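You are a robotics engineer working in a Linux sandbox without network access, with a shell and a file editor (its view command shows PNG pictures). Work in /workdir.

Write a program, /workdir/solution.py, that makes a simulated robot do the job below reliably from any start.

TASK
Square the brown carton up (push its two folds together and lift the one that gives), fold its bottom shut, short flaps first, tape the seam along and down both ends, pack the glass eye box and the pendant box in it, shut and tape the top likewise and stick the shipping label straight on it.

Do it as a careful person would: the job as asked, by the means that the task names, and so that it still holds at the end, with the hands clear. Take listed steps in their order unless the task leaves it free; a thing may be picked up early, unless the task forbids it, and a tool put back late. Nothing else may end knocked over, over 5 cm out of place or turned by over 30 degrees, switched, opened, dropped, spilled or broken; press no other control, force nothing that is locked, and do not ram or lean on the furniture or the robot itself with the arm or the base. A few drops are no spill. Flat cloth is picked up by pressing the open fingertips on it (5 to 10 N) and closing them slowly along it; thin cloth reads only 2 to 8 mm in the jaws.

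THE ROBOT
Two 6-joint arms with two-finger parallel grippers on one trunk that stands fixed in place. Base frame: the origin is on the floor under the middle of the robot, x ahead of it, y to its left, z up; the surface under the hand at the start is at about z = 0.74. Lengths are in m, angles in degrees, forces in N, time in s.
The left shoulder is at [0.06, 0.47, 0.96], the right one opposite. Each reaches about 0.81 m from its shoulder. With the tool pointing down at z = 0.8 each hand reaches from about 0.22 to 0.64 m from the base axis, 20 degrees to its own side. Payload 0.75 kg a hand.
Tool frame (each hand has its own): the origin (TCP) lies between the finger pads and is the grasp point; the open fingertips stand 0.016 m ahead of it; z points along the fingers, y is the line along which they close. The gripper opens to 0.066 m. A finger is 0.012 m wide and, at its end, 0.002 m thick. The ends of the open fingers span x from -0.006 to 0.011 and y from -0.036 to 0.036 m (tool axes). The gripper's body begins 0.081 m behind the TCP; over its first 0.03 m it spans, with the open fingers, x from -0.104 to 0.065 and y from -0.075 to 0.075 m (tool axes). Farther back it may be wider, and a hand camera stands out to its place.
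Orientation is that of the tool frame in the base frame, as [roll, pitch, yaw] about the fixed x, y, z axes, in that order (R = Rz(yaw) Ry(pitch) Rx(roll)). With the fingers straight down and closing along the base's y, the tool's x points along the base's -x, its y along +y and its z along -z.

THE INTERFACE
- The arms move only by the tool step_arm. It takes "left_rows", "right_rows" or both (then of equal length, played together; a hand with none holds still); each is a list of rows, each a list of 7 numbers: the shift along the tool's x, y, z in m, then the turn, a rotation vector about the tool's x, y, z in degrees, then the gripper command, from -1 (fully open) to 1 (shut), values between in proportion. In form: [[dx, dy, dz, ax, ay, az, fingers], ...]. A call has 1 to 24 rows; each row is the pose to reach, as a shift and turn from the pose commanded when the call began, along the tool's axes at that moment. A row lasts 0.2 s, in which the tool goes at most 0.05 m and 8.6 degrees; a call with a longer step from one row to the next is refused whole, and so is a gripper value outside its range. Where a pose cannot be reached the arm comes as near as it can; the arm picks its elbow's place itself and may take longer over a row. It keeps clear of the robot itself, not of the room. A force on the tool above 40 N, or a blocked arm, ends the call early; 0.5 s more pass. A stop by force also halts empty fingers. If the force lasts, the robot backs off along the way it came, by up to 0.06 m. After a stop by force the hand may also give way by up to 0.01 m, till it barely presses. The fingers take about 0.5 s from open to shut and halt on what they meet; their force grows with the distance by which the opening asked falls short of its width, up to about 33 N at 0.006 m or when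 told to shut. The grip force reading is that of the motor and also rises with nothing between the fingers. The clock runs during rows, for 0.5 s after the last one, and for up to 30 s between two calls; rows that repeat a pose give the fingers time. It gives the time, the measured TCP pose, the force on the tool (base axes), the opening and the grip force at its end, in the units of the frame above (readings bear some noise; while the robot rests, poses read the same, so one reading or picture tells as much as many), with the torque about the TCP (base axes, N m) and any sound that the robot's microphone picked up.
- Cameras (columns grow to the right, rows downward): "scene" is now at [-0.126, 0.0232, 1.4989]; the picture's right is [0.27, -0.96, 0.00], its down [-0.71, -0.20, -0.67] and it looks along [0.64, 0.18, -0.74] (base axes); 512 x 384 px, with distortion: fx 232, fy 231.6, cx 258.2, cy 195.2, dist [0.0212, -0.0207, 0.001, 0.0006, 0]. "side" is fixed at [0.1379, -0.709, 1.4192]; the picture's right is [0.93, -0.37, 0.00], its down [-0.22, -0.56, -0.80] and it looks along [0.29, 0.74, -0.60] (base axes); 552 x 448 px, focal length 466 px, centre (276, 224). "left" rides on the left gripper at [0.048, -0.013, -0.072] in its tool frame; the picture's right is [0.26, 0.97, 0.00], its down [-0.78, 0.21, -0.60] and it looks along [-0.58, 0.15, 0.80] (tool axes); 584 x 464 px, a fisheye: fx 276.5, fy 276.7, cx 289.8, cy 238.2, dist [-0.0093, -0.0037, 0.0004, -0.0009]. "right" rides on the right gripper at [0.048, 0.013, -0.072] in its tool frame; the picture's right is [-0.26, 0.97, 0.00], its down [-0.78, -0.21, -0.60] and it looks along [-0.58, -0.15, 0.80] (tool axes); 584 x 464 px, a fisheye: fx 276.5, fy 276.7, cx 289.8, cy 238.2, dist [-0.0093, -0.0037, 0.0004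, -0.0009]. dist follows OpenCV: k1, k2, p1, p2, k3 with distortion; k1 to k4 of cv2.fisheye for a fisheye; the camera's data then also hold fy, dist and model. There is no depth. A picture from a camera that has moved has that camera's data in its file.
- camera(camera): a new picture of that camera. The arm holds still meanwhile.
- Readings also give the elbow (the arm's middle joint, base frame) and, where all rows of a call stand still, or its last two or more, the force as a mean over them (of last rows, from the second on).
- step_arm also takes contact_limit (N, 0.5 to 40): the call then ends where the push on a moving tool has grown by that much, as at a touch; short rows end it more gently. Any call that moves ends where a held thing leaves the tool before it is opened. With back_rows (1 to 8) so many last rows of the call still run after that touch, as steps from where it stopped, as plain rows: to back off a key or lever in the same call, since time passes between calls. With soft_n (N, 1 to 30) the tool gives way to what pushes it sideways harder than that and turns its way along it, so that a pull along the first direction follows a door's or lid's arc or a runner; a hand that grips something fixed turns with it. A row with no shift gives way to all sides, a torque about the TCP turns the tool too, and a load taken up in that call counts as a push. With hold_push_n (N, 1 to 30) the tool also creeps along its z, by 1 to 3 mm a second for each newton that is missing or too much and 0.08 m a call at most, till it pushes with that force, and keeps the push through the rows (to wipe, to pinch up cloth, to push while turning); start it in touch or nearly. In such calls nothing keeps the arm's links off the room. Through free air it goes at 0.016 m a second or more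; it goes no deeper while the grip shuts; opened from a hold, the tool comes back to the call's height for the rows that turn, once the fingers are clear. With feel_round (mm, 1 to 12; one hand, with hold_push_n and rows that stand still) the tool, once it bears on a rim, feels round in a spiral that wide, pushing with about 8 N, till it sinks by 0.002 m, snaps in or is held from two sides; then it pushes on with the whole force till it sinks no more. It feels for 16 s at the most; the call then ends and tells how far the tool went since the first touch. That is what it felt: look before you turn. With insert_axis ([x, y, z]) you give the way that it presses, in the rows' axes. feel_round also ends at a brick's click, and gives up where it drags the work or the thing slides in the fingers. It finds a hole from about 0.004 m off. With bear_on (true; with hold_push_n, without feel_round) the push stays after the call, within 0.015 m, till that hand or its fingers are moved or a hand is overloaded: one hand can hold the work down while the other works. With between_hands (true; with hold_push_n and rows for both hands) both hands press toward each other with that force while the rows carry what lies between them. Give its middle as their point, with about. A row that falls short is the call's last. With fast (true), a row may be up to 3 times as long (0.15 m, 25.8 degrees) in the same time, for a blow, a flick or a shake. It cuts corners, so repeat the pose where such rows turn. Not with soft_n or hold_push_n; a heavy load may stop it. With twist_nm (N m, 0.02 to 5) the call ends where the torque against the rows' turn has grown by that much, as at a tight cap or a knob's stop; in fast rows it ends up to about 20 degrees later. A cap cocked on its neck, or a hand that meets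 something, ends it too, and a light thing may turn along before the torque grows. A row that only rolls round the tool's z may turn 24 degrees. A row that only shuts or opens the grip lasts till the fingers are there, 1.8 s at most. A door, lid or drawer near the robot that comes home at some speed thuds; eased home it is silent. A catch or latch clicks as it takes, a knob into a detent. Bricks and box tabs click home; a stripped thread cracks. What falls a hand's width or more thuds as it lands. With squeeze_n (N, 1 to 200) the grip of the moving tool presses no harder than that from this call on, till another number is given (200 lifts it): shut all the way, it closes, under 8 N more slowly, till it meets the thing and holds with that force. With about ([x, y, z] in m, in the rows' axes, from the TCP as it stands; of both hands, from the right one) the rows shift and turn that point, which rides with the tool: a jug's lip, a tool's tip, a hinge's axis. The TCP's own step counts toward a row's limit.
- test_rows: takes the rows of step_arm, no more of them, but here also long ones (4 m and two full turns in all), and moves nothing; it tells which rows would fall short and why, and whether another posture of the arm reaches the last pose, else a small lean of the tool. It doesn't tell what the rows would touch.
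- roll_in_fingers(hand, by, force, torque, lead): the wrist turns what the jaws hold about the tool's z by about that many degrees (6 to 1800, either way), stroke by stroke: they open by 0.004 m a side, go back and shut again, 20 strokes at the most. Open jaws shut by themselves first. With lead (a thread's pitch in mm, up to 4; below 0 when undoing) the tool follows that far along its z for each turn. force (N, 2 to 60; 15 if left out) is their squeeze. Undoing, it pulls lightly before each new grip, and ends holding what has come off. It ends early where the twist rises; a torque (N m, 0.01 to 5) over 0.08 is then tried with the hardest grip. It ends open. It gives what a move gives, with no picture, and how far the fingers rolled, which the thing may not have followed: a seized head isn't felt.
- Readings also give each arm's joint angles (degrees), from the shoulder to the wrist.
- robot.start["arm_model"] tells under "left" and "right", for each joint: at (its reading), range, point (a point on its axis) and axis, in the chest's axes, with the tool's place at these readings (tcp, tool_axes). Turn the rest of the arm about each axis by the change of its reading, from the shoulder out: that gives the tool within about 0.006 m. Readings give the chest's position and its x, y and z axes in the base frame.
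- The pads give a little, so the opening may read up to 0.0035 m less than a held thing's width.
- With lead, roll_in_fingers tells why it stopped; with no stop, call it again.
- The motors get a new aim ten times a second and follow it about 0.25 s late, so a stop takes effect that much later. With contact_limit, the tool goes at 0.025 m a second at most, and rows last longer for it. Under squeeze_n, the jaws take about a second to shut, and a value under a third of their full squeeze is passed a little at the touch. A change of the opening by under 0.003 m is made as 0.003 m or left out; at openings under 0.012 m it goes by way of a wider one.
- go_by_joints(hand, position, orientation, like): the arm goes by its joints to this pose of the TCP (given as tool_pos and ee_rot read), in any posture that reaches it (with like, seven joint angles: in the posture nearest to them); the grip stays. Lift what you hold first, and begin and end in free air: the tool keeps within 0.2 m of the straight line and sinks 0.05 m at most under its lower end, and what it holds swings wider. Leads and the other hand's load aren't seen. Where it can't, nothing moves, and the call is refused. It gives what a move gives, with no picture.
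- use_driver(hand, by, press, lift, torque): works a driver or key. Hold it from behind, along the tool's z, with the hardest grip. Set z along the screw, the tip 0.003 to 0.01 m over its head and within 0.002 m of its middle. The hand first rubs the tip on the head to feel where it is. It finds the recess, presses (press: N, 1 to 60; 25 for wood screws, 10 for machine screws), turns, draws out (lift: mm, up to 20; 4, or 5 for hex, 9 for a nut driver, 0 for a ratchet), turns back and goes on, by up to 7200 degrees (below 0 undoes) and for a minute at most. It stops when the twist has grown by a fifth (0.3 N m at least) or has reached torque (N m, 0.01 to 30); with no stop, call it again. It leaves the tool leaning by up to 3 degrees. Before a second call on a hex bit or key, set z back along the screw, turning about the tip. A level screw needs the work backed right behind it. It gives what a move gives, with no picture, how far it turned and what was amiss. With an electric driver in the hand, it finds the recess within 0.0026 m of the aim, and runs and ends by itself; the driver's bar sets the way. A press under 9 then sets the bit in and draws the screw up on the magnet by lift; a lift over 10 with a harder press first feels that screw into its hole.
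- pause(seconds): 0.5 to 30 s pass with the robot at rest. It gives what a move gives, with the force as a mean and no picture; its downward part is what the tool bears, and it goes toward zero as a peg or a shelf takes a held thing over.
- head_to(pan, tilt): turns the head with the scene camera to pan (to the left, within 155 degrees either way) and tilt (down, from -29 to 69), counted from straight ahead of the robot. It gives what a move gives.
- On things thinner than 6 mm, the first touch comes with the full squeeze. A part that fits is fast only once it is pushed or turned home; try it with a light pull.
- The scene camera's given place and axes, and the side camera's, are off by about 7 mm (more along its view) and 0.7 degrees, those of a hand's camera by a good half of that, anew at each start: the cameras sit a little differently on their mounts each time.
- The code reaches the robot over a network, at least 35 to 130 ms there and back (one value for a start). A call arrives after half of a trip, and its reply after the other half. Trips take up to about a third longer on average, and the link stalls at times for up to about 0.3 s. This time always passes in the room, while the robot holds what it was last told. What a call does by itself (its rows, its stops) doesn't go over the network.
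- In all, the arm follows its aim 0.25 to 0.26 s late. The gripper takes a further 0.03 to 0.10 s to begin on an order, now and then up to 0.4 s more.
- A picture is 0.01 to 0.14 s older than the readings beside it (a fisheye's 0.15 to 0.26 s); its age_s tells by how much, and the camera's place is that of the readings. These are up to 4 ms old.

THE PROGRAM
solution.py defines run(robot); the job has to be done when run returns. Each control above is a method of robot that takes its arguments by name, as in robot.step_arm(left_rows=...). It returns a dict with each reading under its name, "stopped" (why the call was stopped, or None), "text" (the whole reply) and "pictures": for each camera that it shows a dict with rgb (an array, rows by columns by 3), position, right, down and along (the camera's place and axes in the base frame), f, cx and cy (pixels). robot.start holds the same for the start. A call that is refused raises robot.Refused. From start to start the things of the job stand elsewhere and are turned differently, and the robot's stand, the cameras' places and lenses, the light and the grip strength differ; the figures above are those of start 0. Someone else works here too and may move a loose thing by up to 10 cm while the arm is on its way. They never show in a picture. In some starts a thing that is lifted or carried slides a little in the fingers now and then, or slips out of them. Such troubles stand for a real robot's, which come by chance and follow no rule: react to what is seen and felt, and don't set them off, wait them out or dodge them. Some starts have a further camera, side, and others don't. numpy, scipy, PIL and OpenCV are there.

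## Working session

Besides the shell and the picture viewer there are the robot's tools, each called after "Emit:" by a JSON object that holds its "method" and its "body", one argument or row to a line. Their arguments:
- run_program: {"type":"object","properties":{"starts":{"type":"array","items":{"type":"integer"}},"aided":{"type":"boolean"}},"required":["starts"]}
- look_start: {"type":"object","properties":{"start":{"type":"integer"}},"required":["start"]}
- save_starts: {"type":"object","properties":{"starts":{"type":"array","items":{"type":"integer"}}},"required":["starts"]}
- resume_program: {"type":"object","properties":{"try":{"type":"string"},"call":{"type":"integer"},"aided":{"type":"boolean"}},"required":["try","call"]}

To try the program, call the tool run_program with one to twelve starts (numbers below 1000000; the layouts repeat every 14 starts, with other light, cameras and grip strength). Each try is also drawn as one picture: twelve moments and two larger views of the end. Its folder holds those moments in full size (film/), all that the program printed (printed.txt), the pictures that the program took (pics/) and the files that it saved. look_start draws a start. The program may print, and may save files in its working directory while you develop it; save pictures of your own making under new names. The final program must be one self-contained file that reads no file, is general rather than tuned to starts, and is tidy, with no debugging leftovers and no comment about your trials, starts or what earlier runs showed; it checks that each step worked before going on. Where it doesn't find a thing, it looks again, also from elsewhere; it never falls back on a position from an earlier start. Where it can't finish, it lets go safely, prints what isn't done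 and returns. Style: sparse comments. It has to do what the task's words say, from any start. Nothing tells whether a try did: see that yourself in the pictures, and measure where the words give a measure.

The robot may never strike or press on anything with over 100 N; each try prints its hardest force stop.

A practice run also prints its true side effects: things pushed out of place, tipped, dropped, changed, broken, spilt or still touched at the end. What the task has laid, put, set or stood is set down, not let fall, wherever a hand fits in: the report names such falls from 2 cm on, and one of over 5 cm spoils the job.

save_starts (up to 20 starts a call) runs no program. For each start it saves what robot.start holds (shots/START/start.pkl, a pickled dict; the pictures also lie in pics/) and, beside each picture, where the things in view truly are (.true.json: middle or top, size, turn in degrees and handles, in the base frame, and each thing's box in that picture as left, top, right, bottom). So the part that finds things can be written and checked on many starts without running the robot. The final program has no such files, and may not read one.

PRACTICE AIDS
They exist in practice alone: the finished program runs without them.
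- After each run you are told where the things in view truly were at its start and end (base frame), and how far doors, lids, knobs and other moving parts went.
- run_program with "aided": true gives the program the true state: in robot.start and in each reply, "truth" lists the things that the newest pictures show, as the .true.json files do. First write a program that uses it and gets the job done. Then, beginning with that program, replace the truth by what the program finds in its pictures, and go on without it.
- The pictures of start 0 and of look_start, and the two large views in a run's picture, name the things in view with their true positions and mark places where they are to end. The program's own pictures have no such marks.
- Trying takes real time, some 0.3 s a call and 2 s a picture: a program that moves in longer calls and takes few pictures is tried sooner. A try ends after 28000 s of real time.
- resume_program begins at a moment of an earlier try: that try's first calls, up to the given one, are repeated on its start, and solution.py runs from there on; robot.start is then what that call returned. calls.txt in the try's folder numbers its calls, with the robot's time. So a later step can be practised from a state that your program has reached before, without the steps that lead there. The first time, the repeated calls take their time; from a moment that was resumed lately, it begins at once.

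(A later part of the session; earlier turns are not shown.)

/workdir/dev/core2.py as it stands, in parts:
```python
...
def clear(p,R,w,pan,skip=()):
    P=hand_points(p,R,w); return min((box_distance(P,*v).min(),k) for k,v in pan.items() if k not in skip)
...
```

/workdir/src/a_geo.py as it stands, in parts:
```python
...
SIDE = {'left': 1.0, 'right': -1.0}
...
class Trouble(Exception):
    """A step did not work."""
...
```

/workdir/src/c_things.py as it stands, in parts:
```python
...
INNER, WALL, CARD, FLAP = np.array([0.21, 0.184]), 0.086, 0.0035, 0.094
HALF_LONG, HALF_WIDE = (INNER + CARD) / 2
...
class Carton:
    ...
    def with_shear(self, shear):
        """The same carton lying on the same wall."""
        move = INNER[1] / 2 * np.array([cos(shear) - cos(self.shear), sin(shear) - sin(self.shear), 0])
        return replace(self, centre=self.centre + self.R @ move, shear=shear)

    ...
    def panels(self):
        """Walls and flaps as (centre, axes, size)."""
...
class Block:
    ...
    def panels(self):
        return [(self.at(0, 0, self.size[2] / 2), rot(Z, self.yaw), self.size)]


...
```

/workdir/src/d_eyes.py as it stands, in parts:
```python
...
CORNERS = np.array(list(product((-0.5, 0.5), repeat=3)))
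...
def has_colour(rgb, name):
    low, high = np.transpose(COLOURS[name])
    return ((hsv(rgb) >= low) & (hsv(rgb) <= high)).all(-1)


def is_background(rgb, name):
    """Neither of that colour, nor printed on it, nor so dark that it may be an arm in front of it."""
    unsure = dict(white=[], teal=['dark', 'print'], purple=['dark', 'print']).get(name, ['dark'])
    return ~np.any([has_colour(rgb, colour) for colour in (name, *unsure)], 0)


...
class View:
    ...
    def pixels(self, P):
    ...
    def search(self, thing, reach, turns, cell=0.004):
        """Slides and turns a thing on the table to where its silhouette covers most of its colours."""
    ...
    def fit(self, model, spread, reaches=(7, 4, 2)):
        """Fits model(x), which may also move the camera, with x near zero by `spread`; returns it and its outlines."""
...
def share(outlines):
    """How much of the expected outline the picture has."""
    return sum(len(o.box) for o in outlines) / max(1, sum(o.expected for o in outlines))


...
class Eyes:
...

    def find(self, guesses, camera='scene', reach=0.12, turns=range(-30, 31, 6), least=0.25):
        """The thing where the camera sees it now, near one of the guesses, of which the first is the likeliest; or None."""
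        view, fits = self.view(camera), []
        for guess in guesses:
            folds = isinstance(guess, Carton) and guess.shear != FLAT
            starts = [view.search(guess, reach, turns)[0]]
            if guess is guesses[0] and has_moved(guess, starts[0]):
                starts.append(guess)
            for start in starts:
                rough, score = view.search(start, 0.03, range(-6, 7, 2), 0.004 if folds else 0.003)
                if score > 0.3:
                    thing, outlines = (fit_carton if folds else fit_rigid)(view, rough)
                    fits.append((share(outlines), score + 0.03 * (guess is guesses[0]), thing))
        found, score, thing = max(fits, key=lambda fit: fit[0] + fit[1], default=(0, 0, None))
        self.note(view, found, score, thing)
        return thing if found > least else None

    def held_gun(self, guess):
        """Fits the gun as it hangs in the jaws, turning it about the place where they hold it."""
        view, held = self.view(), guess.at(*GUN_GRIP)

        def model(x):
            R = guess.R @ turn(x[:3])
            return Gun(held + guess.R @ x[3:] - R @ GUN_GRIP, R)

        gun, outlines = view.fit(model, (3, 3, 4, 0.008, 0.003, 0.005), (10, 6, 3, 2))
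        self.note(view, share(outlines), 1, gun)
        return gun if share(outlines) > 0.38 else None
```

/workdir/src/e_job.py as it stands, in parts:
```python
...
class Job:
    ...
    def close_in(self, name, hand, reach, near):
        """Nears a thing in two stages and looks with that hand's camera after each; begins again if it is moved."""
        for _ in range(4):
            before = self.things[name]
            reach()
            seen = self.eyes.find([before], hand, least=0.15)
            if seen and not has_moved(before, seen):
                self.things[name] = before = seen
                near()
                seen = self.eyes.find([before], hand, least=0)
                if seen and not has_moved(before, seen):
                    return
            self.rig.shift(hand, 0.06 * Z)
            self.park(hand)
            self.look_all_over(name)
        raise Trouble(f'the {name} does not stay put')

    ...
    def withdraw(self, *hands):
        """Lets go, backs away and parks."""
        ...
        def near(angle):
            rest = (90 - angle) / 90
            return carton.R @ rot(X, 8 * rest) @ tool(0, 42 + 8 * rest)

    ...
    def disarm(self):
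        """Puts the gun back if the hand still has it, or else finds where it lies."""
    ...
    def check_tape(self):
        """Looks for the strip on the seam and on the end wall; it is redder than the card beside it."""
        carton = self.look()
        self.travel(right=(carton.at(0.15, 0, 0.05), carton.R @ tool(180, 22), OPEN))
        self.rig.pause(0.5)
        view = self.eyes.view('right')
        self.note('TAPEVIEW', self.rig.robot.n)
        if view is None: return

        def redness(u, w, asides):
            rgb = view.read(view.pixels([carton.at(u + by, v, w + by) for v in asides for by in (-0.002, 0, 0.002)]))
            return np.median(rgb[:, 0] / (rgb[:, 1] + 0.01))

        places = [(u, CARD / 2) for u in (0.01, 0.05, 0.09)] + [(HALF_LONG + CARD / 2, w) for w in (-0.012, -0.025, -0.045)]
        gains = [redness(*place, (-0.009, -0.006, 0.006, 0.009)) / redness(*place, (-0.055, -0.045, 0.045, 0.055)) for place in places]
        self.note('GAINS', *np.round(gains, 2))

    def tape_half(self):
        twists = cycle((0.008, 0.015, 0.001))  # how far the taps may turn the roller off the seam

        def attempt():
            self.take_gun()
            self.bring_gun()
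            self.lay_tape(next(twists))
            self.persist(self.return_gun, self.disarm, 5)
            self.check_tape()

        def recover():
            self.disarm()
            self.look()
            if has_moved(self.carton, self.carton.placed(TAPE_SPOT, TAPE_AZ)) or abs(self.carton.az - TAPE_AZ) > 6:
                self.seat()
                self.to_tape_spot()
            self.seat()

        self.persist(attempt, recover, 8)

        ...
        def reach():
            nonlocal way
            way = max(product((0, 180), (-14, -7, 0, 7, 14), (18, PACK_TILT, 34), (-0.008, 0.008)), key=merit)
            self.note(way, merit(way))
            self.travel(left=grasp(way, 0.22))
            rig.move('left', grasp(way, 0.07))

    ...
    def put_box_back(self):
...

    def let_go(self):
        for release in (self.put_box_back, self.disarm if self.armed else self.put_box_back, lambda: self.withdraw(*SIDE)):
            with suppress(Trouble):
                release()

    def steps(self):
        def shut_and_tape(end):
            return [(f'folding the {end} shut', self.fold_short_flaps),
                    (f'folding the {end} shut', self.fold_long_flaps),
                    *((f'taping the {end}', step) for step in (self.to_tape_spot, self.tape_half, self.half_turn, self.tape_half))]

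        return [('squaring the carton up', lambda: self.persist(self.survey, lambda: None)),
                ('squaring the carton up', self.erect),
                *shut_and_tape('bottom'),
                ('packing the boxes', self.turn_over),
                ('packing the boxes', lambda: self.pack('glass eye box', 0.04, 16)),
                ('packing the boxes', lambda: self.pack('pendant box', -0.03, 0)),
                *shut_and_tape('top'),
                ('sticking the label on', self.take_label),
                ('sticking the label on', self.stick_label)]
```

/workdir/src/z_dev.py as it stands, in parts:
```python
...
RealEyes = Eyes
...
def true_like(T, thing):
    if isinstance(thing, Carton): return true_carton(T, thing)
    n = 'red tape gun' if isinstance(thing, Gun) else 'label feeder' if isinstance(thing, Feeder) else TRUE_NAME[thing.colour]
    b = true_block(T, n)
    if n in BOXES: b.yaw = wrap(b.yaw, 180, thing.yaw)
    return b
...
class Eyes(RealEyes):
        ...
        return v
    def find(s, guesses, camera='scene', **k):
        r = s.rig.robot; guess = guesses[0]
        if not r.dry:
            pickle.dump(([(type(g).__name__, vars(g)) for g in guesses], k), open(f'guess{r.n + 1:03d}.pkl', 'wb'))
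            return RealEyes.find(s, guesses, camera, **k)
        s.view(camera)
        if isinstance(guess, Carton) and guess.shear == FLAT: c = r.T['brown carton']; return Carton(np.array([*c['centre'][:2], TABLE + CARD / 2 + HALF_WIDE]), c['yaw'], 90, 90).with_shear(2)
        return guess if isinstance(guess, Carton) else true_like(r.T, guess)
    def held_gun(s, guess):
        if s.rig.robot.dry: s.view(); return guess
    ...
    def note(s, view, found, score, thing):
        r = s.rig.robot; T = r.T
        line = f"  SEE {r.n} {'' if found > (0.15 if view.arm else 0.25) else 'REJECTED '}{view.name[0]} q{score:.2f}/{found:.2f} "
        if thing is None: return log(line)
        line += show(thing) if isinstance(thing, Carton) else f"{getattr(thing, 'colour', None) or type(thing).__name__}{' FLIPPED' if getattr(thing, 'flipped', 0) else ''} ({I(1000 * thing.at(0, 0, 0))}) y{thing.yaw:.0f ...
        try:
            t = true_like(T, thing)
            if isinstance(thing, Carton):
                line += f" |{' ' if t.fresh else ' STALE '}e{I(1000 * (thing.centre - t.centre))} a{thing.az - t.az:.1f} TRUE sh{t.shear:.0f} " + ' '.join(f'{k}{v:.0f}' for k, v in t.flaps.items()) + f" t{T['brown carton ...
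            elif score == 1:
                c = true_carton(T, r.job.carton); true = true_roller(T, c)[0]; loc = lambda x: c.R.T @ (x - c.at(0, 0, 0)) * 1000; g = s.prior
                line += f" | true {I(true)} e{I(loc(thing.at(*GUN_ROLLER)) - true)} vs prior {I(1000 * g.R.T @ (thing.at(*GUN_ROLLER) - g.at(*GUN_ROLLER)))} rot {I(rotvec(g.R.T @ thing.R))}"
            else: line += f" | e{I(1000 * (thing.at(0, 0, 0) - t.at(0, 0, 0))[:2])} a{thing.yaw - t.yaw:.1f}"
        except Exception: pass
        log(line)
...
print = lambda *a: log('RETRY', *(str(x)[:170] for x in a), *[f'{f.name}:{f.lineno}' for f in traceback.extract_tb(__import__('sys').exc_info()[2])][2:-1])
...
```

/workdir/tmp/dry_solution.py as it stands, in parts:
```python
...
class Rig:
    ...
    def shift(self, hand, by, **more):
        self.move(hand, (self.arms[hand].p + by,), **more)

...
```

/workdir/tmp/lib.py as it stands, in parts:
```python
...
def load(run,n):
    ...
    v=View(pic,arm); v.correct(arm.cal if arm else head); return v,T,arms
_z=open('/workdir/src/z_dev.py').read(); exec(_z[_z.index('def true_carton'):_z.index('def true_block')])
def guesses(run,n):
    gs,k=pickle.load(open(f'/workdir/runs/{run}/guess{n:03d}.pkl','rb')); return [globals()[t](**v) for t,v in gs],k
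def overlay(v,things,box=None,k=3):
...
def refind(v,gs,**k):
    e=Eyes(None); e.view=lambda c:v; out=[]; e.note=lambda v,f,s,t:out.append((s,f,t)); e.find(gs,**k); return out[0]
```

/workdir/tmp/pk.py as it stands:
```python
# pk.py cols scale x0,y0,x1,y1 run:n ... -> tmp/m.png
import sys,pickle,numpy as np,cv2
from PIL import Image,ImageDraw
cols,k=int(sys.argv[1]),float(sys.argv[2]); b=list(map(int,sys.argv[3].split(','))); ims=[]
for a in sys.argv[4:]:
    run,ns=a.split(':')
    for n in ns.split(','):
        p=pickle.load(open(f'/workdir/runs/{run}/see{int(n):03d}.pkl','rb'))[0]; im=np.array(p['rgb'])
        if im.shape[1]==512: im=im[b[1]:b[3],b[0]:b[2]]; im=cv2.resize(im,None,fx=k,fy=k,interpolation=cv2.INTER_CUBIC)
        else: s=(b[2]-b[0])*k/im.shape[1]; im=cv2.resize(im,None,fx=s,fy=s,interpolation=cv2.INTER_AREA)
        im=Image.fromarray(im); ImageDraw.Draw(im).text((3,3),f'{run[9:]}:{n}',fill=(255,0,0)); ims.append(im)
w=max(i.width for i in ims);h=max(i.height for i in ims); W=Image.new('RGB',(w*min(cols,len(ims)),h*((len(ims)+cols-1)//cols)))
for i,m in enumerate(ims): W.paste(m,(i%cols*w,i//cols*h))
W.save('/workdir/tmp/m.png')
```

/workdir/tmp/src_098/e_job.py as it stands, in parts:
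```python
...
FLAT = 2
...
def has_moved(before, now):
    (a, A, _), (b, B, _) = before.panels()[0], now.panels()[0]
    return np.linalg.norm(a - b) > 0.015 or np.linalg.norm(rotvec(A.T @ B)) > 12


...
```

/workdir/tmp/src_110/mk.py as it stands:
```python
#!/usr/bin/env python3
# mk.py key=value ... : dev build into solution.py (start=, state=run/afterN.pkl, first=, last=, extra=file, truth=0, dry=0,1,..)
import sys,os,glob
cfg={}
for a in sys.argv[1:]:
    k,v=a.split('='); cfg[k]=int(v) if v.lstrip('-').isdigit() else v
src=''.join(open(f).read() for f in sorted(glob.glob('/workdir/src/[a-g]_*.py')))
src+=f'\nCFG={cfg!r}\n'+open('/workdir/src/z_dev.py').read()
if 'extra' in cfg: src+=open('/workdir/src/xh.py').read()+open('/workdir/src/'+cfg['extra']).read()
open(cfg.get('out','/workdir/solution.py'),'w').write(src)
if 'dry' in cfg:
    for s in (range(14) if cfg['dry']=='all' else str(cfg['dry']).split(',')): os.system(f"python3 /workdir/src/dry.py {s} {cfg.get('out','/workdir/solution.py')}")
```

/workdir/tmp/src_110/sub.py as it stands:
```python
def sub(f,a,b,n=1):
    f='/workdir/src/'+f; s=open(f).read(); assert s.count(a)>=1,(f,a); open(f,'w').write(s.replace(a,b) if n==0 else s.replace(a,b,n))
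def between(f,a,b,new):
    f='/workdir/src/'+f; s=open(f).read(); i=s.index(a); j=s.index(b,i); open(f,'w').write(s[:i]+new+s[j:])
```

View /workdir/tmp/m.png

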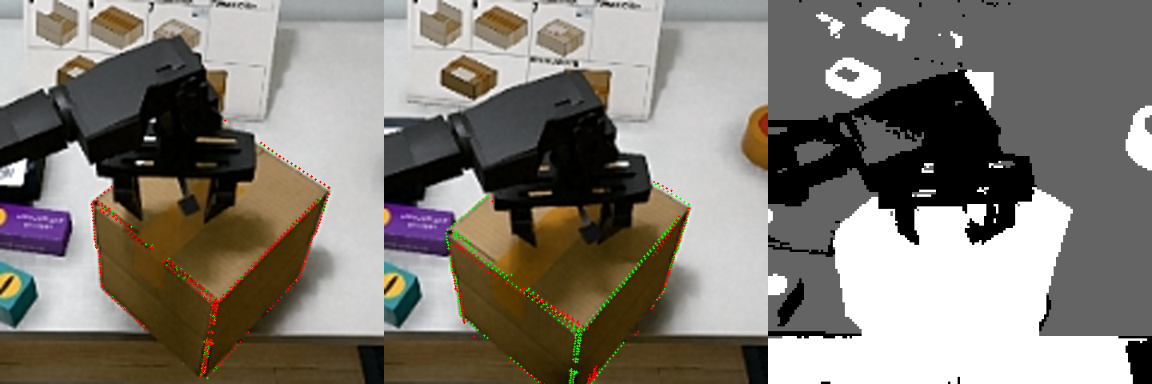

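```bash
cd /workdir; awk '/^9[5-9] /,/^125 /' runs/109_start32/log.txt | grep -E "SEE|RETRY|PEEK|^10[0-4] " | cut -c1-170 | head -14; echo; awk '/STEP 9/,/PACKED 548/' runs/109_start17/log.txt | grep -v detour | cut -c1-170 | sed -n '8,32p'; python3 tmp/pk.py 3 1.7 150,100,370,300 109_start32:105 109_start17:514,516
```

```text
  SEE 490 s q0.79/0.78 teal (309,151,740) y-79 | e2,-3 a2.3
  NOTE (0, 0, 26, -0.008) 0.0124
491 821s l(307,159,1004) e0,0,-1 r0 F-2,3,-1 w65.9  
492 823s l(307,159,854) e0,0,2 r1 F0,0,2 w65.9  
  SEE 493 REJECTED l q0.63/0.13 teal (307,155,740) y-87 | e0,1 a-5.6
494 824s l(307,159,914) e1,0,1 r0 F0,0,-2 w65.9  
495 826s l(300,330,1050) e0,-1,2 r0 F0,-1,-2 w65.9  
  SEE 496 s q0.78/0.78 teal (309,151,740) y-79 | e2,-3 a2.4
  NOTE (0, 0, 26, -0.008) 0.0124
497 829s l(307,159,1004) e1,-1,2 r0 F-1,3,0 w65.9  
498 831s l(307,159,854) e0,0,0 r0 F0,-1,1 w65.9  
  SEE 499 REJECTED l q0.62/0.12 teal (307,155,740) y-86 | e0,1 a-5.2
500 832s l(307,159,914) e1,-3,-1 r0 F0,0,-2 w65.9  
501 835s l(300,330,1050) e1,1,0 r1 F0,0,-1 w65.9  
  SEE 502 s q0.79/0.76 teal (309,151,740) y-78 | e2,-3 a2.5
  NOTE (0, 0, 26, -0.008) 0.0124
503 838s l(307,159,1004) e-1,2,0 r0 F-3,2,0 w65.9  
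504 839s l(307,159,854) e-1,1,2 r0 F0,-1,1 w65.9  
  SEE 505 REJECTED l q0.63/0.15 teal (307,156,740) y-86 | e0,2 a-5.2
506 840s l(307,159,914) e-1,0,2 r0 F-1,-1,-2 w65.9  
507 843s l(300,330,1050) e0,1,1 r0 F-1,0,-2 w65.9  
  SEE 508 s q0.78/0.79 teal (307,150,740) y-79 | e0,-4 a2.0
RETRY the glass eye box does not stay put; trying again put_box_in:1674 pick_box:1647
509 844s l(300,330,1050) e0,1,1 r0 F1,-1,-1 w65.9  
510 846s l(293,335,1109) e0,1,2 r0 F-1,-1,-2 w65.9  
```

View /workdir/tmp/m.png

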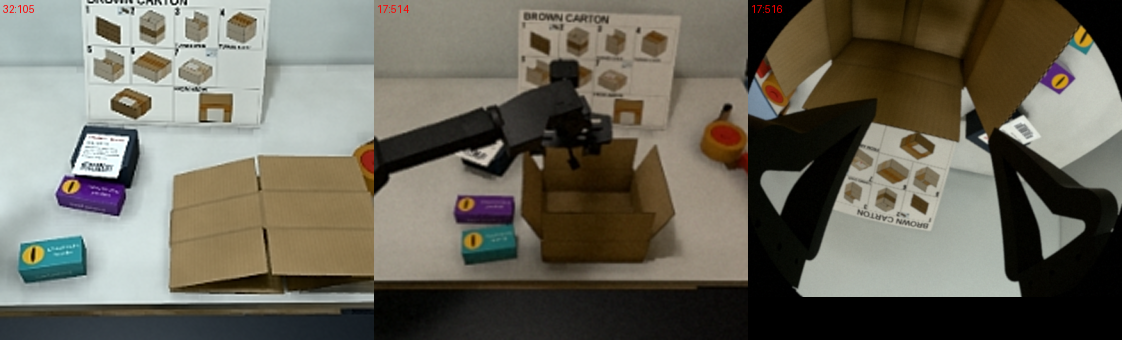

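```bash
cd /workdir/tmp; grep -hE "SEE [0-9]+ (REJECTED )?l .*(teal|purple)" ../runs/109_*/log.txt | cut -c1-90; cat > t6.py <<'E'
from lib import *
ims=[]
for run,n in (('109_start17',493),):
    v,T,_=load(run,n); gs,k=guesses(run,n)
    s,f,c=refind(v,gs,**k); print(s,f,c, gs[0])
    im=overlay(v,[c],(100,20,500,420),1); m=has_colour(v.rgb,'teal')*255+is_background(v.rgb,'teal')*100
    for cc,a,sz in c.panels():
        for uv in v.pixels(cc+CORNERS*sz@a.T): cv2.circle(im,(int(uv[0]-100),int(uv[1]-20)),3,(255,0,0),-1)
    ims+=[im,np.dstack([m[20:420,100:500]]*3).astype(np.uint8)]
cv2.imwrite('m.png',np.hstack(ims)[...,::-1])
E
python3 t6.py
```

```text
  SEE 487 REJECTED l q0.62/0.15 teal (307,156,740) y-86 | e0,2 a-5.3
  SEE 493 REJECTED l q0.63/0.13 teal (307,155,740) y-87 | e0,1 a-5.6
  SEE 499 REJECTED l q0.62/0.12 teal (307,155,740) y-86 | e0,1 a-5.2
  SEE 505 REJECTED l q0.63/0.15 teal (307,156,740) y-86 | e0,2 a-5.2
  SEE 521 l q0.66/0.35 teal (306,156,740) y-81 | e-1,2 a-0.0
  SEE 523 l q0.71/0.33 teal (307,158,740) y-82 | e0,4 a-1.1
  SEE 551 l q0.57/0.38 purple (404,185,740) y-92 | e2,9 a0.3
  SEE 556 l q0.73/0.42 purple (402,172,740) y-92 | e0,-4 a0.3
  SEE 458 l q0.62/0.31 teal (262,331,740) y-88 | e-10,-31 a1.7
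  SEE 460 l q0.38/0.21 teal (294,390,740) y-90 | e7,-1 a-0.8
  SEE 463 l q0.63/0.31 teal (294,395,740) y-89 | e7,4 a0.3
  SEE 466 l q0.81/0.60 teal (293,386,740) y-89 | e6,-5 a-0.2
  SEE 495 l q0.61/0.45 purple (367,300,740) y77 | e6,-10 a-0.7
  SEE 497 l q0.69/0.39 purple (368,301,740) y77 | e7,-9 a-0.8
  SEE 578 l q0.70/0.40 teal (361,174,740) y-87 | e-1,-1 a-0.5
  SEE 582 l q0.76/0.38 teal (360,174,740) y-87 | e-2,-1 a-0.6
  SEE 611 l q0.64/0.70 purple (449,174,740) y-93 | e-1,-6 a-0.4
  SEE 613 l q0.72/0.63 purple (449,176,740) y-93 | e-1,-4 a-0.4
0.6314109347442681 0.13194444444444445 Block(xy=array([0.30676971, 0.15503194]), yaw=np.float64(-86.62619117835726), size=(0.11, 0.055, 0.05), colour='teal') Block(xy=array([0.30868713, 0.15075783]), yaw=np.float64(-78.72868338190433), size=(0.11, 0.055, 0.05), colour='teal')
```

View /workdir/tmp/m.png

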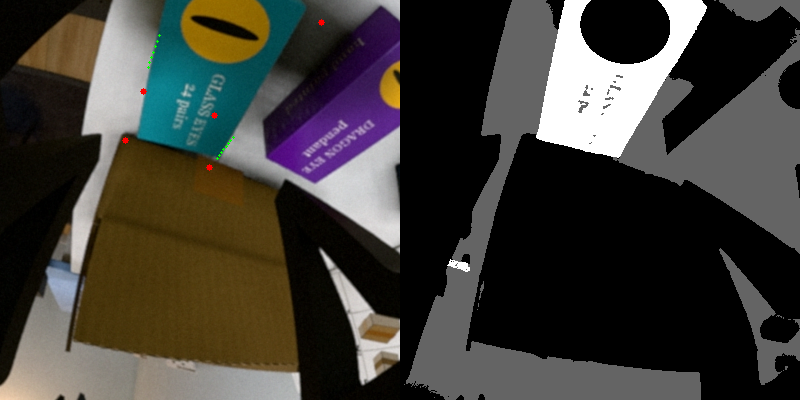

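```bash
cd /workdir/src; python3 - <<'E'
from sub import *
f='d_eyes.py'
between(f,"    def find(self, guesses","    def held_gun(",'''    def best_fit(self, guesses, camera, reach=0.12, turns=range(-30, 31, 6)):
        """The thing near one of the guesses, of which the first is the likeliest, and the share of its outline that is seen."""
        view, fits = self.view(camera), []
        for guess in guesses:
            folds = isinstance(guess, Carton) and guess.shear != FLAT
            starts = [view.search(guess, reach, turns)[0]]
            if guess is guesses[0] and has_moved(guess, starts[0]):
                starts.append(guess)
            for start in starts:
                rough, score = view.search(start, 0.03, range(-6, 7, 2), 0.004 if folds else 0.003)
                if score > 0.3:
                    thing, outlines = (fit_carton if folds else fit_rigid)(view, rough)
                    fits.append((share(outlines), score + 0.03 * (guess is guesses[0]), thing))
        seen, score, thing = max(fits, key=lambda fit: fit[0] + fit[1], default=(0, 0, None))
        self.note(view, seen, score, thing)
        return thing, seen

    def find(self, guesses, camera='scene', **search):
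        thing, seen = self.best_fit(guesses, camera, **search)
        return thing if seen > 0.25 else None

    def confirm(self, before, hand):
        """The thing as a hand's camera places it, if that sees enough of it; None if it is no longer there."""
        thing, seen = self.best_fit([before], hand)
        if thing is None or has_moved(before, thing):
            return None
        return thing if seen > 0.25 else before

''')
f='e_job.py'
between(f,"            before = self.things[name]\n            reach()","            self.rig.shift(hand, 0.06 * Z)",'''            reach()
            if seen := self.eyes.confirm(self.things[name], hand):
                self.things[name] = seen
                near()
                if self.eyes.confirm(seen, hand):
                    return
''')
between(f,"        places = [(u, CARD / 2) for u","    def tape_half(",'''        places = [(u, CARD / 2) for u in (0.01, 0.05, 0.09)] + [(HALF_LONG + CARD / 2, w) for w in (-0.012, -0.025)]
        gains = [redness(*place, (-0.009, -0.006, 0.006, 0.009)) / redness(*place, (-0.055, -0.045, 0.045, 0.055)) for place in places]
        self.note('GAINS', *np.round(gains, 2))
        if np.less(gains, (1.1, 1.1, 1.1, 1.06, 1.04)).any():
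            raise Trouble('the tape does not cover the seam and the end')

''')
between(f,"    def let_go(self):","    def steps(",'''    def let_go(self):
        """Sets down what the hands hold and takes them clear."""
        with suppress(Trouble):
            self.put_box_back()
        with suppress(Trouble):
            if self.armed:
                self.disarm()
        with suppress(Trouble):
            self.withdraw(*SIDE)

''')
f='z_dev.py'
sub(f,"    def find(s, guesses, camera='scene', **k):","    def best_fit(s, guesses, camera='scene', **k):")
sub(f,"return RealEyes.find(s, guesses, camera, **k)","return RealEyes.best_fit(s, guesses, camera, **k)")
sub(f,"c['yaw'], 90, 90).with_shear(2)","c['yaw'], 90, 90).with_shear(2), 1")
sub(f,"else true_like(r.T, guess)\n","else true_like(r.T, guess), 1\n")
sub(f,"found > (0.15 if view.arm else 0.25)","found > 0.25")
E
cat > g_run.py <<'E'


def run(robot):
    job = Job(robot)
    steps = job.steps()
    for index, (_, step) in enumerate(steps):
        try:
            step()
        except Trouble as trouble:
            job.let_go()
            print(f'Stopped: {trouble}. Not done:', ', '.join(dict.fromkeys(name for name, _ in steps[index:])))
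            return
    print('The carton is packed, taped and labelled.')
E
sed -i 's/e.find(gs,\*\*k)/e.best_fit(gs,"scene",**k)/' ../tmp/lib.py
cd ..; W=200 ./dr 'xx'; cd src; python3 mk.py
```

```text
[0] 
[1] 
[2] 
[3] 
[4] 
[5] 
[6] 
[7] 
[8] 
[9] 
[10] 
[11] 
[12] 
[13] 
```

Emit:
{"method": "run_program", "body": {
  "starts": [32,35,37,38,39,40],
  "aided": true
}}

```text
start 32: the program ran to its end; ended at 1321 s after 773 calls; force stops 0; side effects: none; picture: runs/113_start32/film.png
truly, at the start (base frame, m): brown carton middle [0.392, -0.062, 0.742], turned -97.0 degrees; glass eye box middle [0.315, 0.233, 0.765], turned -82.0 degrees; brown carton inside top [0.355, -0.058, 0.836], turned -97.0 degrees; pendant box middle [0.407, 0.163, 0.76], turned -105.0 degrees; shipping label middle [0.53, 0.163, 0.815], turned -98.0 degrees; label feeder middle [0.556, 0.16, 0.777], turned -98.0 degrees; brown carton left bottom flap middle [0.308, -0.039, 0.749], turned to 0.0 degrees (shut 90.0, open 0.0); brown carton left wall middle [0.394, -0.05, 0.749], turned to 2.0 degrees (shut 90.0, open 0.0); brown carton front bottom flap middle [0.303, -0.051, 0.742], turned to 0.0 degrees (shut 90.0, open 0.0); brown carton back bottom flap middle [0.279, -0.234, 0.752], turned to 0.0 degrees (shut 90.0, open 0.0); brown carton back wall middle [0.369, -0.246, 0.752], turned to 178.0 degrees (shut 90.0, open 0.0); brown carton right bottom flap middle [0.282, -0.247, 0.745], turned to -0.0 degrees (shut 90.0, open 0.0); brown carton right wall middle [0.367, -0.259, 0.745], turned to 2.0 degrees (shut 90.0, open 0.0); brown carton left top flap middle [0.479, -0.061, 0.749], turned to 0.0 degrees (shut 90.0, open 0.0); brown carton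 front top flap middle [0.482, -0.074, 0.742], turned to 0.0 degrees (shut 90.0, open 0.0); brown carton back top flap middle [0.458, -0.257, 0.752], turned to 0.0 degrees (shut 90.0, open 0.0)
truly, at the end (base frame, m): brown carton middle [0.442, -0.012, 0.785], turned -44.0 degrees; glass eye box middle [0.33, -0.063, 0.772], turned -135.0 degrees; brown carton inside top [0.377, -0.079, 0.748], turned -44.0 degrees; pendant box middle [0.388, -0.119, 0.767], turned -134.0 degrees; shipping label middle [0.409, -0.051, 0.83], turned -134.0 degrees; brown carton back top flap middle [0.348, -0.117, 0.828], turned to 90.0 degrees (shut 90.0, open 0.0); brown carton back wall middle [0.315, -0.151, 0.785], turned to 91.8 degrees (shut 90.0, open 0.0); brown carton right top flap middle [0.421, -0.124, 0.824], turned to 90.0 degrees (shut 90.0, open 0.0); brown carton right wall middle [0.455, -0.156, 0.785], turned to 88.2 degrees (shut 90.0, open 0.0); red tape gun middle [0.489, -0.443, 0.769], turned 4.0 degrees; brown carton left top flap middle [0.337, -0.038, 0.824], turned to 90.0 degrees (shut 90.0, open 0.0); brown carton front top flap middle [0.41, -0.045, 0.828], turned to 90.2 degrees (shut 90.0, open 0.0); brown carton back bottom flap middle [0.348, -0.117, 0.742], turned to 90.0 degrees (shut 90.0, open 0.0); brown carton right bottom flap middle [0.421, -0.124, 0.745], turned to 89.8 degrees (shut 90.0, open 0.0); label feeder middle [0.556, 0.16, 0.777], turned -98.0 degrees; brown carton left wall middle [0.302, -0.007, 0.785], turned to 88.2 degrees (shut 90.0, open 0.0)
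truly, parts that move: brown carton left bottom flap turns from 90 (shut) to 0 (open) degrees: 0 at the start, -40.7 to 96.8 on the way, 89.7 at the end; brown carton left wall turns from 90 (shut) to 0 (open) degrees: 2 at the start, 2 to 135 on the way, 88.2 at the end; brown carton front bottom flap turns from 90 (shut) to 0 (open) degrees: 0 at the start, -1.2 to 90.4 on the way, 90 at the end; brown carton back bottom flap turns from 90 (shut) to 0 (open) degrees: 0 at the start, -4 to 90.3 on the way, 90 at the end; brown carton back wall turns from 90 (shut) to 0 (open) degrees: 178 at the start, 45 to 178 on the way, 91.8 at the end; brown carton right bottom flap turns from 90 (shut) to 0 (open) degrees: -0 at the start, -40.5 to 95 on the way, 89.8 at the end; brown carton right wall turns from 90 (shut) to 0 (open) degrees: 2 at the start, 2 to 135 on the way, 88.2 at the end; brown carton left top flap turns from 90 (shut) to 0 (open) degrees: 0 at the start, -39.8 to 95.7 on the way, 90 at the end

start 35: the program ran to its end; ended at 1327 s after 772 calls; force stops 0; side effects: none; picture: runs/113_start35/film.png
truly, at the start (base frame, m): glass eye box middle [0.28, 0.204, 0.765], turned -91.0 degrees; brown carton inside top [0.375, -0.028, 0.836], turned -90.0 degrees; pendant box middle [0.386, 0.237, 0.76], turned -66.0 degrees; shipping label middle [0.51, 0.18, 0.815], turned -90.0 degrees; brown carton left bottom flap middle [0.326, -0.015, 0.749], turned to 0.0 degrees (shut 90.0, open 0.0); brown carton front bottom flap middle [0.322, -0.028, 0.742], turned to 0.0 degrees (shut 90.0, open 0.0); brown carton left wall middle [0.412, -0.015, 0.749], turned to 2.0 degrees (shut 90.0, open 0.0); brown carton back bottom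 flap middle [0.322, -0.212, 0.752], turned to 0.0 degrees (shut 90.0, open 0.0); brown carton back wall middle [0.412, -0.212, 0.752], turned to 178.0 degrees (shut 90.0, open 0.0); brown carton left top flap middle [0.498, -0.015, 0.749], turned to 0.0 degrees (shut 90.0, open 0.0); brown carton front top flap middle [0.502, -0.028, 0.742], turned to 0.0 degrees (shut 90.0, open 0.0); brown carton back top flap middle [0.502, -0.212, 0.752], turned to 0.0 degrees (shut 90.0, open 0.0); brown carton right top flap middle [0.498, -0.225, 0.745], turned to -0.0 degrees (shut 90.0, open 0.0); label feeder middle [0.536, 0.18, 0.777], turned -90.0 degrees; red tape gun middle [0.474, -0.426, 0.769], turned 10.0 degrees
truly, at the end (base frame, m): brown carton middle [0.449, -0.008, 0.785], turned -44.0 degrees; glass eye box middle [0.339, -0.056, 0.772], turned -131.0 degrees; brown carton inside top [0.385, -0.076, 0.748], turned -44.0 degrees; pendant box middle [0.397, -0.114, 0.767], turned -134.0 degrees; shipping label middle [0.42, -0.04, 0.83], turned -134.0 degrees; brown carton back top flap middle [0.355, -0.113, 0.828], turned to 90.0 degrees (shut 90.0, open 0.0); brown carton back wall middle [0.323, -0.147, 0.785], turned to 91.4 degrees (shut 90.0, open 0.0); brown carton right top flap middle [0.429, -0.119, 0.824], turned to 90.0 degrees (shut 90.0, open 0.0); red tape gun middle [0.479, -0.429, 0.769], turned 12.0 degrees; brown carton right wall middle [0.464, -0.151, 0.785], turned to 88.6 degrees (shut 90.0, open 0.0); brown carton left top flap middle [0.343, -0.035, 0.824], turned to 90.0 degrees (shut 90.0, open 0.0); brown carton back bottom flap middle [0.355, -0.113, 0.742], turned to 90.0 degrees (shut 90.0, open 0.0); brown carton front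 top flap middle [0.417, -0.042, 0.828], turned to 90.3 degrees (shut 90.0, open 0.0); label feeder middle [0.536, 0.18, 0.777], turned -90.0 degrees; brown carton right bottom flap middle [0.429, -0.119, 0.745], turned to 89.8 degrees (shut 90.0, open 0.0); brown carton left wall middle [0.309, -0.004, 0.785], turned to 88.6 degrees (shut 90.0, open 0.0)
truly, parts that move: brown carton left bottom flap turns from 90 (shut) to 0 (open) degrees: 0 at the start, -40.4 to 94.8 on the way, 89.7 at the end; brown carton front bottom flap turns from 90 (shut) to 0 (open) degrees: 0 at the start, -0.6 to 90.4 on the way, 90 at the end; brown carton left wall turns from 90 (shut) to 0 (open) degrees: 2 at the start, 2 to 135 on the way, 88.6 at the end; brown carton back bottom flap turns from 90 (shut) to 0 (open) degrees: 0 at the start, -5 to 90.3 on the way, 90 at the end; brown carton back wall turns from 90 (shut) to 0 (open) degrees: 178 at the start, 45 to 178 on the way, 91.4 at the end; brown carton left top flap turns from 90 (shut) to 0 (open) degrees: 0 at the start, -40.3 to 95.5 on the way, 90 at the end; brown carton front top flap turns from 90 (shut) to 0 (open) degrees: 0 at the start, -2.3 to 90.4 on the way, 90.3 at the end; brown carton back top flap turns from 90 (shut) to 0 (open) degrees: 0 at the start, -5.7 to 90.3 on the way, 90 at the end

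start 37: the program ran to its end; ended at 1125 s after 580 calls; force stops 0; side effects: none; picture: runs/113_start37/film.png
truly, at the start (base frame, m): brown carton middle [0.362, -0.028, 0.742], turned -90.0 degrees; glass eye box middle [0.26, 0.268, 0.765], turned 105.0 degrees; brown carton inside top [0.325, -0.028, 0.836], turned -90.0 degrees; pendant box middle [0.298, 0.153, 0.76], turned 164.0 degrees; shipping label middle [0.46, 0.18, 0.815], turned -90.0 degrees; brown carton left wall middle [0.362, -0.015, 0.749], turned to 2.0 degrees (shut 90.0, open 0.0); brown carton left bottom flap middle [0.276, -0.015, 0.749], turned to 0.0 degrees (shut 90.0, open 0.0); brown carton front bottom flap middle [0.272, -0.028, 0.742], turned to 0.0 degrees (shut 90.0, open 0.0); brown carton left top flap middle [0.448, -0.015, 0.749], turned to 0.0 degrees (shut 90.0, open 0.0); brown carton front top flap middle [0.452, -0.028, 0.742], turned to 0.0 degrees (shut 90.0, open 0.0); brown carton back wall middle [0.362, -0.212, 0.752], turned to 178.0 degrees (shut 90.0, open 0.0); brown carton back bottom flap middle [0.272, -0.212, 0.752], turned to 0.0 degrees (shut 90.0, open 0.0); brown carton right wall middle [0.362, -0.225, 0.745], turned to 2.0 degrees (shut 90.0, open 0.0); brown carton back top flap middle [0.452, -0.212, 0.752], turned to 0.0 degrees (shut 90.0, open 0.0); brown carton right bottom flap middle [0.276, -0.225, 0.745], turned to -0.0 degrees (shut 90.0, open 0.0); brown carton right top flap middle [0.448, -0.225, 0.745], turned to -0.0 degrees (shut 90.0, open 0.0)
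truly, at the end (base frame, m): brown carton middle [0.28, -0.066, 0.785], turned 89.0 degrees; glass eye box middle [0.26, 0.268, 0.765], turned 105.0 degrees; brown carton inside top [0.375, -0.067, 0.748], turned 89.0 degrees; pendant box middle [0.322, 0.145, 0.76], turned 172.0 degrees; shipping label middle [0.46, 0.18, 0.815], turned -90.0 degrees; brown carton left top flap middle [0.374, -0.187, 0.868], turned to -20.3 degrees (shut 90.0, open 0.0); brown carton front top flap middle [0.281, -0.066, 0.875], turned to 1.2 degrees (shut 90.0, open 0.0); brown carton left wall middle [0.374, -0.171, 0.785], turned to 87.9 degrees (shut 90.0, open 0.0); red tape gun middle [0.429, -0.419, 0.769], turned 10.0 degrees; brown carton right top flap middle [0.375, 0.06, 0.868], turned to -20.6 degrees (shut 90.0, open 0.0); label feeder middle [0.486, 0.18, 0.777], turned -90.0 degrees; brown carton back top flap middle [0.47, -0.061, 0.875], turned to -1.2 degrees (shut 90.0, open 0.0); brown carton left bottom flap middle [0.373, -0.124, 0.746], turned to 89.7 degrees (shut 90.0, open 0.0); brown carton right wall middle [0.376, 0.043, 0.785], turned to 87.9 degrees (shut 90.0, open 0.0); brown carton front bottom flap middle [0.327, -0.066, 0.742], turned to 90.0 degrees (shut 90.0, open 0.0); brown carton back wall middle [0.469, -0.061, 0.785], turned to 92.1 degrees (shut 90.0, open 0.0)
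truly, parts that move: brown carton left wall turns from 90 (shut) to 0 (open) degrees: 2 at the start, 2 to 135 on the way, 87.9 at the end; brown carton left bottom flap turns from 90 (shut) to 0 (open) degrees: 0 at the start, -40.8 to 94.5 on the way, 89.7 at the end; brown carton front bottom flap turns from 90 (shut) to 0 (open) degrees: 0 at the start, -0.6 to 90.3 on the way, 90 at the end; brown carton left top flap turns from 90 (shut) to 0 (open) degrees: 0 at the start, -40.3 to 1.5 on the way, -20.3 at the end; brown carton front top flap turns from 90 (shut) to 0 (open) degrees: 0 at the start, -2.9 to 4.9 on the way, 1.2 at the end; brown carton back wall turns from 90 (shut) to 0 (open) degrees: 178 at the start, 45 to 178 on the way, 92.1 at the end; brown carton back bottom flap turns from 90 (shut) to 0 (open) degrees: 0 at the start, -4 to 90.3 on the way, 90 at the end; brown carton right wall turns from 90 (shut) to 0 (open) degrees: 2 at the start, 2 to 135 on the way, 87.9 at the end

start 38: the program ran to its end; ended at 1336 s after 772 calls; force stops 0; side effects: none; picture: runs/113_start38/film.png
truly, at the start (base frame, m): brown carton middle [0.446, -0.042, 0.742], turned -91.0 degrees; glass eye box middle [0.362, 0.175, 0.765], turned -86.0 degrees; brown carton inside top [0.409, -0.041, 0.836], turned -91.0 degrees; pendant box middle [0.45, 0.18, 0.76], turned -93.0 degrees; shipping label middle [0.56, 0.18, 0.815], turned -90.0 degrees; brown carton left bottom flap middle [0.36, -0.028, 0.749], turned to 0.0 degrees (shut 90.0, open 0.0); brown carton front bottom flap middle [0.356, -0.04, 0.742], turned to 0.0 degrees (shut 90.0, open 0.0); brown carton back bottom flap middle [0.353, -0.225, 0.752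], turned to 0.0 degrees (shut 90.0, open 0.0); brown carton left wall middle [0.446, -0.029, 0.749], turned to 2.0 degrees (shut 90.0, open 0.0); brown carton back wall middle [0.443, -0.226, 0.752], turned to 178.0 degrees (shut 90.0, open 0.0); brown carton left top flap middle [0.532, -0.03, 0.749], turned to 0.0 degrees (shut 90.0, open 0.0); brown carton front top flap middle [0.536, -0.043, 0.742], turned to 0.0 degrees (shut 90.0, open 0.0); brown carton back top flap middle [0.533, -0.228, 0.752], turned to 0.0 degrees (shut 90.0, open 0.0); label feeder middle [0.586, 0.18, 0.777], turned -90.0 degrees; red tape gun middle [0.524, -0.426, 0.769], turned 10.0 degrees
truly, at the end (base frame, m): brown carton middle [0.441, -0.006, 0.785], turned -44.0 degrees; glass eye box middle [0.334, -0.051, 0.772], turned -127.0 degrees; brown carton inside top [0.376, -0.074, 0.748], turned -44.0 degrees; pendant box middle [0.398, -0.103, 0.767], turned 47.0 degrees; shipping label middle [0.41, -0.044, 0.83], turned -134.0 degrees; brown carton back top flap middle [0.347, -0.112, 0.828], turned to 89.9 degrees (shut 90.0, open 0.0); brown carton back wall middle [0.314, -0.146, 0.785], turned to 91.7 degrees (shut 90.0, open 0.0); brown carton right top flap middle [0.42, -0.118, 0.824], turned to 90.0 degrees (shut 90.0, open 0.0); brown carton right wall middle [0.455, -0.149, 0.785], turned to 88.3 degrees (shut 90.0, open 0.0); brown carton left top flap middle [0.335, -0.033, 0.824], turned to 90.0 degrees (shut 90.0, open 0.0); brown carton front top flap middle [0.409, -0.04, 0.828], turned to 90.2 degrees (shut 90.0, open 0.0); brown carton back bottom flap middle [0.347, -0.112, 0.742], turned to 90.0 degrees (shut 90.0, open 0.0); red tape gun middle [0.521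, -0.426, 0.769], turned 16.0 degrees; brown carton right bottom flap middle [0.42, -0.118, 0.745], turned to 89.7 degrees (shut 90.0, open 0.0); brown carton left wall middle [0.3, -0.002, 0.785], turned to 88.3 degrees (shut 90.0, open 0.0); brown carton left bottom flap middle [0.335, -0.033, 0.745], turned to 89.7 degrees (shut 90.0, open 0.0)
truly, parts that move: brown carton left bottom flap turns from 90 (shut) to 0 (open) degrees: 0 at the start, -41.3 to 95.9 on the way, 89.7 at the end; brown carton front bottom flap turns from 90 (shut) to 0 (open) degrees: 0 at the start, -1.1 to 90.3 on the way, 90 at the end; brown carton back bottom flap turns from 90 (shut) to 0 (open) degrees: 0 at the start, -6.9 to 90.3 on the way, 90 at the end; brown carton left wall turns from 90 (shut) to 0 (open) degrees: 2 at the start, 2 to 135 on the way, 88.3 at the end; brown carton back wall turns from 90 (shut) to 0 (open) degrees: 178 at the start, 45 to 178 on the way, 91.7 at the end; brown carton left top flap turns from 90 (shut) to 0 (open) degrees: 0 at the start, -41.8 to 93.8 on the way, 90 at the end; brown carton front top flap turns from 90 (shut) to 0 (open) degrees: 0 at the start, -2.3 to 90.3 on the way, 90.2 at the end; brown carton back top flap turns from 90 (shut) to 0 (open) degrees: 0 at the start, -5.9 to 90.3 on the way, 89.9 at the end

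start 39: the program ran to its end; ended at 1502 s after 855 calls; force stops 2, the hardest at 46 N; side effects: none; picture: runs/113_start39/film.png
truly, at the start (base frame, m): brown carton middle [0.502, -0.06, 0.742], turned -90.0 degrees; glass eye box middle [0.341, 0.203, 0.765], turned 64.0 degrees; brown carton inside top [0.465, -0.06, 0.836], turned -90.0 degrees; pendant box middle [0.44, 0.172, 0.76], turned -98.0 degrees; shipping label middle [0.533, 0.218, 0.815], turned -90.0 degrees; brown carton left bottom flap middle [0.416, -0.047, 0.749], turned to 0.0 degrees (shut 90.0, open 0.0); brown carton front bottom flap middle [0.412, -0.06, 0.742], turned to 0.0 degrees (shut 90.0, open 0.0); label feeder middle [0.559, 0.218, 0.777], turned -90.0 degrees; brown carton back bottom flap middle [0.411, -0.245, 0.752], turned to 0.0 degrees (shut 90.0, open 0.0); brown carton left wall middle [0.502, -0.048, 0.749], turned to 2.0 degrees (shut 90.0, open 0.0); brown carton back wall middle [0.501, -0.245, 0.752], turned to 178.0 degrees (shut 90.0, open 0.0)
truly, at the end (base frame, m): brown carton middle [0.437, -0.011, 0.785], turned -43.0 degrees; glass eye box middle [0.329, -0.056, 0.772], turned -125.0 degrees; brown carton inside top [0.372, -0.08, 0.748], turned -43.0 degrees; pendant box middle [0.384, -0.118, 0.767], turned 47.0 degrees; shipping label middle [0.402, -0.045, 0.83], turned -134.0 degrees; brown carton back top flap middle [0.344, -0.118, 0.828], turned to 90.1 degrees (shut 90.0, open 0.0); brown carton back wall middle [0.311, -0.152, 0.785], turned to 91.8 degrees (shut 90.0, open 0.0); brown carton right top flap middle [0.417, -0.124, 0.824], turned to 90.0 degrees (shut 90.0, open 0.0); brown carton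 right wall middle [0.452, -0.155, 0.785], turned to 88.2 degrees (shut 90.0, open 0.0); brown carton left top flap middle [0.331, -0.039, 0.824], turned to 90.0 degrees (shut 90.0, open 0.0); brown carton back bottom flap middle [0.344, -0.118, 0.742], turned to 90.0 degrees (shut 90.0, open 0.0); brown carton front top flap middle [0.405, -0.045, 0.828], turned to 90.3 degrees (shut 90.0, open 0.0); brown carton right bottom flap middle [0.417, -0.124, 0.745], turned to 89.8 degrees (shut 90.0, open 0.0); label feeder middle [0.559, 0.218, 0.777], turned -90.0 degrees; brown carton left wall middle [0.296, -0.008, 0.785], turned to 88.2 degrees (shut 90.0, open 0.0); brown carton left bottom flap middle [0.331, -0.039, 0.745], turned to 89.7 degrees (shut 90.0, open 0.0)
truly, parts that move: brown carton left bottom flap turns from 90 (shut) to 0 (open) degrees: 0 at the start, -40.5 to 94.6 on the way, 89.7 at the end; brown carton front bottom flap turns from 90 (shut) to 0 (open) degrees: 0 at the start, -2.5 to 90.4 on the way, 90 at the end; brown carton back bottom flap turns from 90 (shut) to 0 (open) degrees: 0 at the start, -4.8 to 90.3 on the way, 90 at the end; brown carton left wall turns from 90 (shut) to 0 (open) degrees: 2 at the start, 2 to 135 on the way, 88.2 at the end; brown carton back wall turns from 90 (shut) to 0 (open) degrees: 178 at the start, 45 to 178 on the way, 91.8 at the end; brown carton left top flap turns from 90 (shut) to 0 (open) degrees: 0 at the start, -40.1 to 95.6 on the way, 90 at the end; brown carton back top flap turns from 90 (shut) to 0 (open) degrees: 0 at the start, -6.3 to 90.3 on the way, 90.1 at the end; brown carton right bottom flap turns from 90 (shut) to 0 (open) degrees: -0 at the start, -40.7 to 94.7 on the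 way, 89.8 at the end

start 40: the program ran to its end; ended at 1550 s after 866 calls; force stops 0; side effects: none; picture: runs/113_start40/film.png
truly, at the start (base frame, m): brown carton middle [0.412, -0.028, 0.742], turned -90.0 degrees; glass eye box middle [0.29, 0.163, 0.765], turned -104.0 degrees; brown carton inside top [0.375, -0.028, 0.836], turned -90.0 degrees; pendant box middle [0.4, 0.18, 0.76], turned -93.0 degrees; shipping label middle [0.51, 0.18, 0.815], turned -90.0 degrees; label feeder middle [0.536, 0.18, 0.777], turned -90.0 degrees; brown carton back bottom flap middle [0.322, -0.212, 0.752], turned to 0.0 degrees (shut 90.0, open 0.0); brown carton left bottom flap middle [0.326, -0.015, 0.749], turned to 0.0 degrees (shut 90.0, open 0.0); brown carton front bottom flap middle [0.322, -0.028, 0.742], turned to 0.0 degrees (shut 90.0, open 0.0); brown carton back wall middle [0.412, -0.212, 0.752], turned to 178.0 degrees (shut 90.0, open 0.0); brown carton left wall middle [0.412, -0.015, 0.749], turned to 2.0 degrees (shut 90.0, open 0.0); brown carton right bottom flap middle [0.326, -0.225, 0.745], turned to -0.0 degrees (shut 90.0, open 0.0); brown carton right wall middle [0.412, -0.225, 0.745], turned to 2.0 degrees (shut 90.0, open 0.0); brown carton left top flap middle [0.498, -0.015, 0.749], turned to 0.0 degrees (shut 90.0, open 0.0); brown carton back top flap middle [0.502, -0.212, 0.752], turned to 0.0 degrees (shut 90.0, open 0.0); brown carton front top flap middle [0.502, -0.028, 0.742], turned to 0.0 degrees (shut 90.0, open 0.0)
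truly, at the end (base frame, m): brown carton middle [0.441, -0.003, 0.785], turned -44.0 degrees; glass eye box middle [0.325, -0.051, 0.772], turned -134.0 degrees; brown carton inside top [0.375, -0.071, 0.748], turned -44.0 degrees; pendant box middle [0.394, -0.101, 0.767], turned 46.0 degrees; shipping label middle [0.412, -0.04, 0.83], turned -134.0 degrees; brown carton back top flap middle [0.344, -0.107, 0.828], turned to 90.1 degrees (shut 90.0, open 0.0); brown carton back wall middle [0.312, -0.141, 0.785], turned to 90.9 degrees (shut 90.0, open 0.0); brown carton right top flap middle [0.419, -0.114, 0.824], turned to 90.0 degrees (shut 90.0, open 0.0); brown carton right wall middle [0.453, -0.146, 0.785], turned to 89.1 degrees (shut 90.0, open 0.0); red tape gun middle [0.481, -0.419, 0.769], turned 17.0 degrees; brown carton left top flap middle [0.334, -0.03, 0.824], turned to 90.0 degrees (shut 90.0, open 0.0); brown carton back bottom flap middle [0.344, -0.107, 0.742], turned to 90.0 degrees (shut 90.0, open 0.0); brown carton front top flap middle [0.408, -0.037, 0.828], turned to 90.3 degrees (shut 90.0, open 0.0); brown carton right bottom flap middle [0.419, -0.114, 0.745], turned to 89.8 degrees (shut 90.0, open 0.0); label feeder middle [0.536, 0.18, 0.777], turned -90.0 degrees; brown carton left wall middle [0.299, 0.002, 0.785], turned to 89.1 degrees (shut 90.0, open 0.0)
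truly, parts that move: brown carton back bottom flap turns from 90 (shut) to 0 (open) degrees: 0 at the start, -4.9 to 90.3 on the way, 90 at the end; brown carton left bottom flap turns from 90 (shut) to 0 (open) degrees: 0 at the start, -41.2 to 97 on the way, 89.7 at the end; brown carton front bottom flap turns from 90 (shut) to 0 (open) degrees: 0 at the start, -1.3 to 90.4 on the way, 90 at the end; brown carton back wall turns from 90 (shut) to 0 (open) degrees: 178 at the start, 45 to 178 on the way, 90.9 at the end; brown carton left wall turns from 90 (shut) to 0 (open) degrees: 2 at the start, 2 to 135 on the way, 89.1 at the end; brown carton right bottom flap turns from 90 (shut) to 0 (open) degrees: -0 at the start, -40.4 to 94 on the way, 89.8 at the end; brown carton right wall turns from 90 (shut) to 0 (open) degrees: 2 at the start, 2 to 135 on the way, 89.1 at the end; brown carton left top flap turns from 90 (shut) to 0 (open) degrees: 0 at the start, -40 to 94.8 on the way, 90 at the end
```

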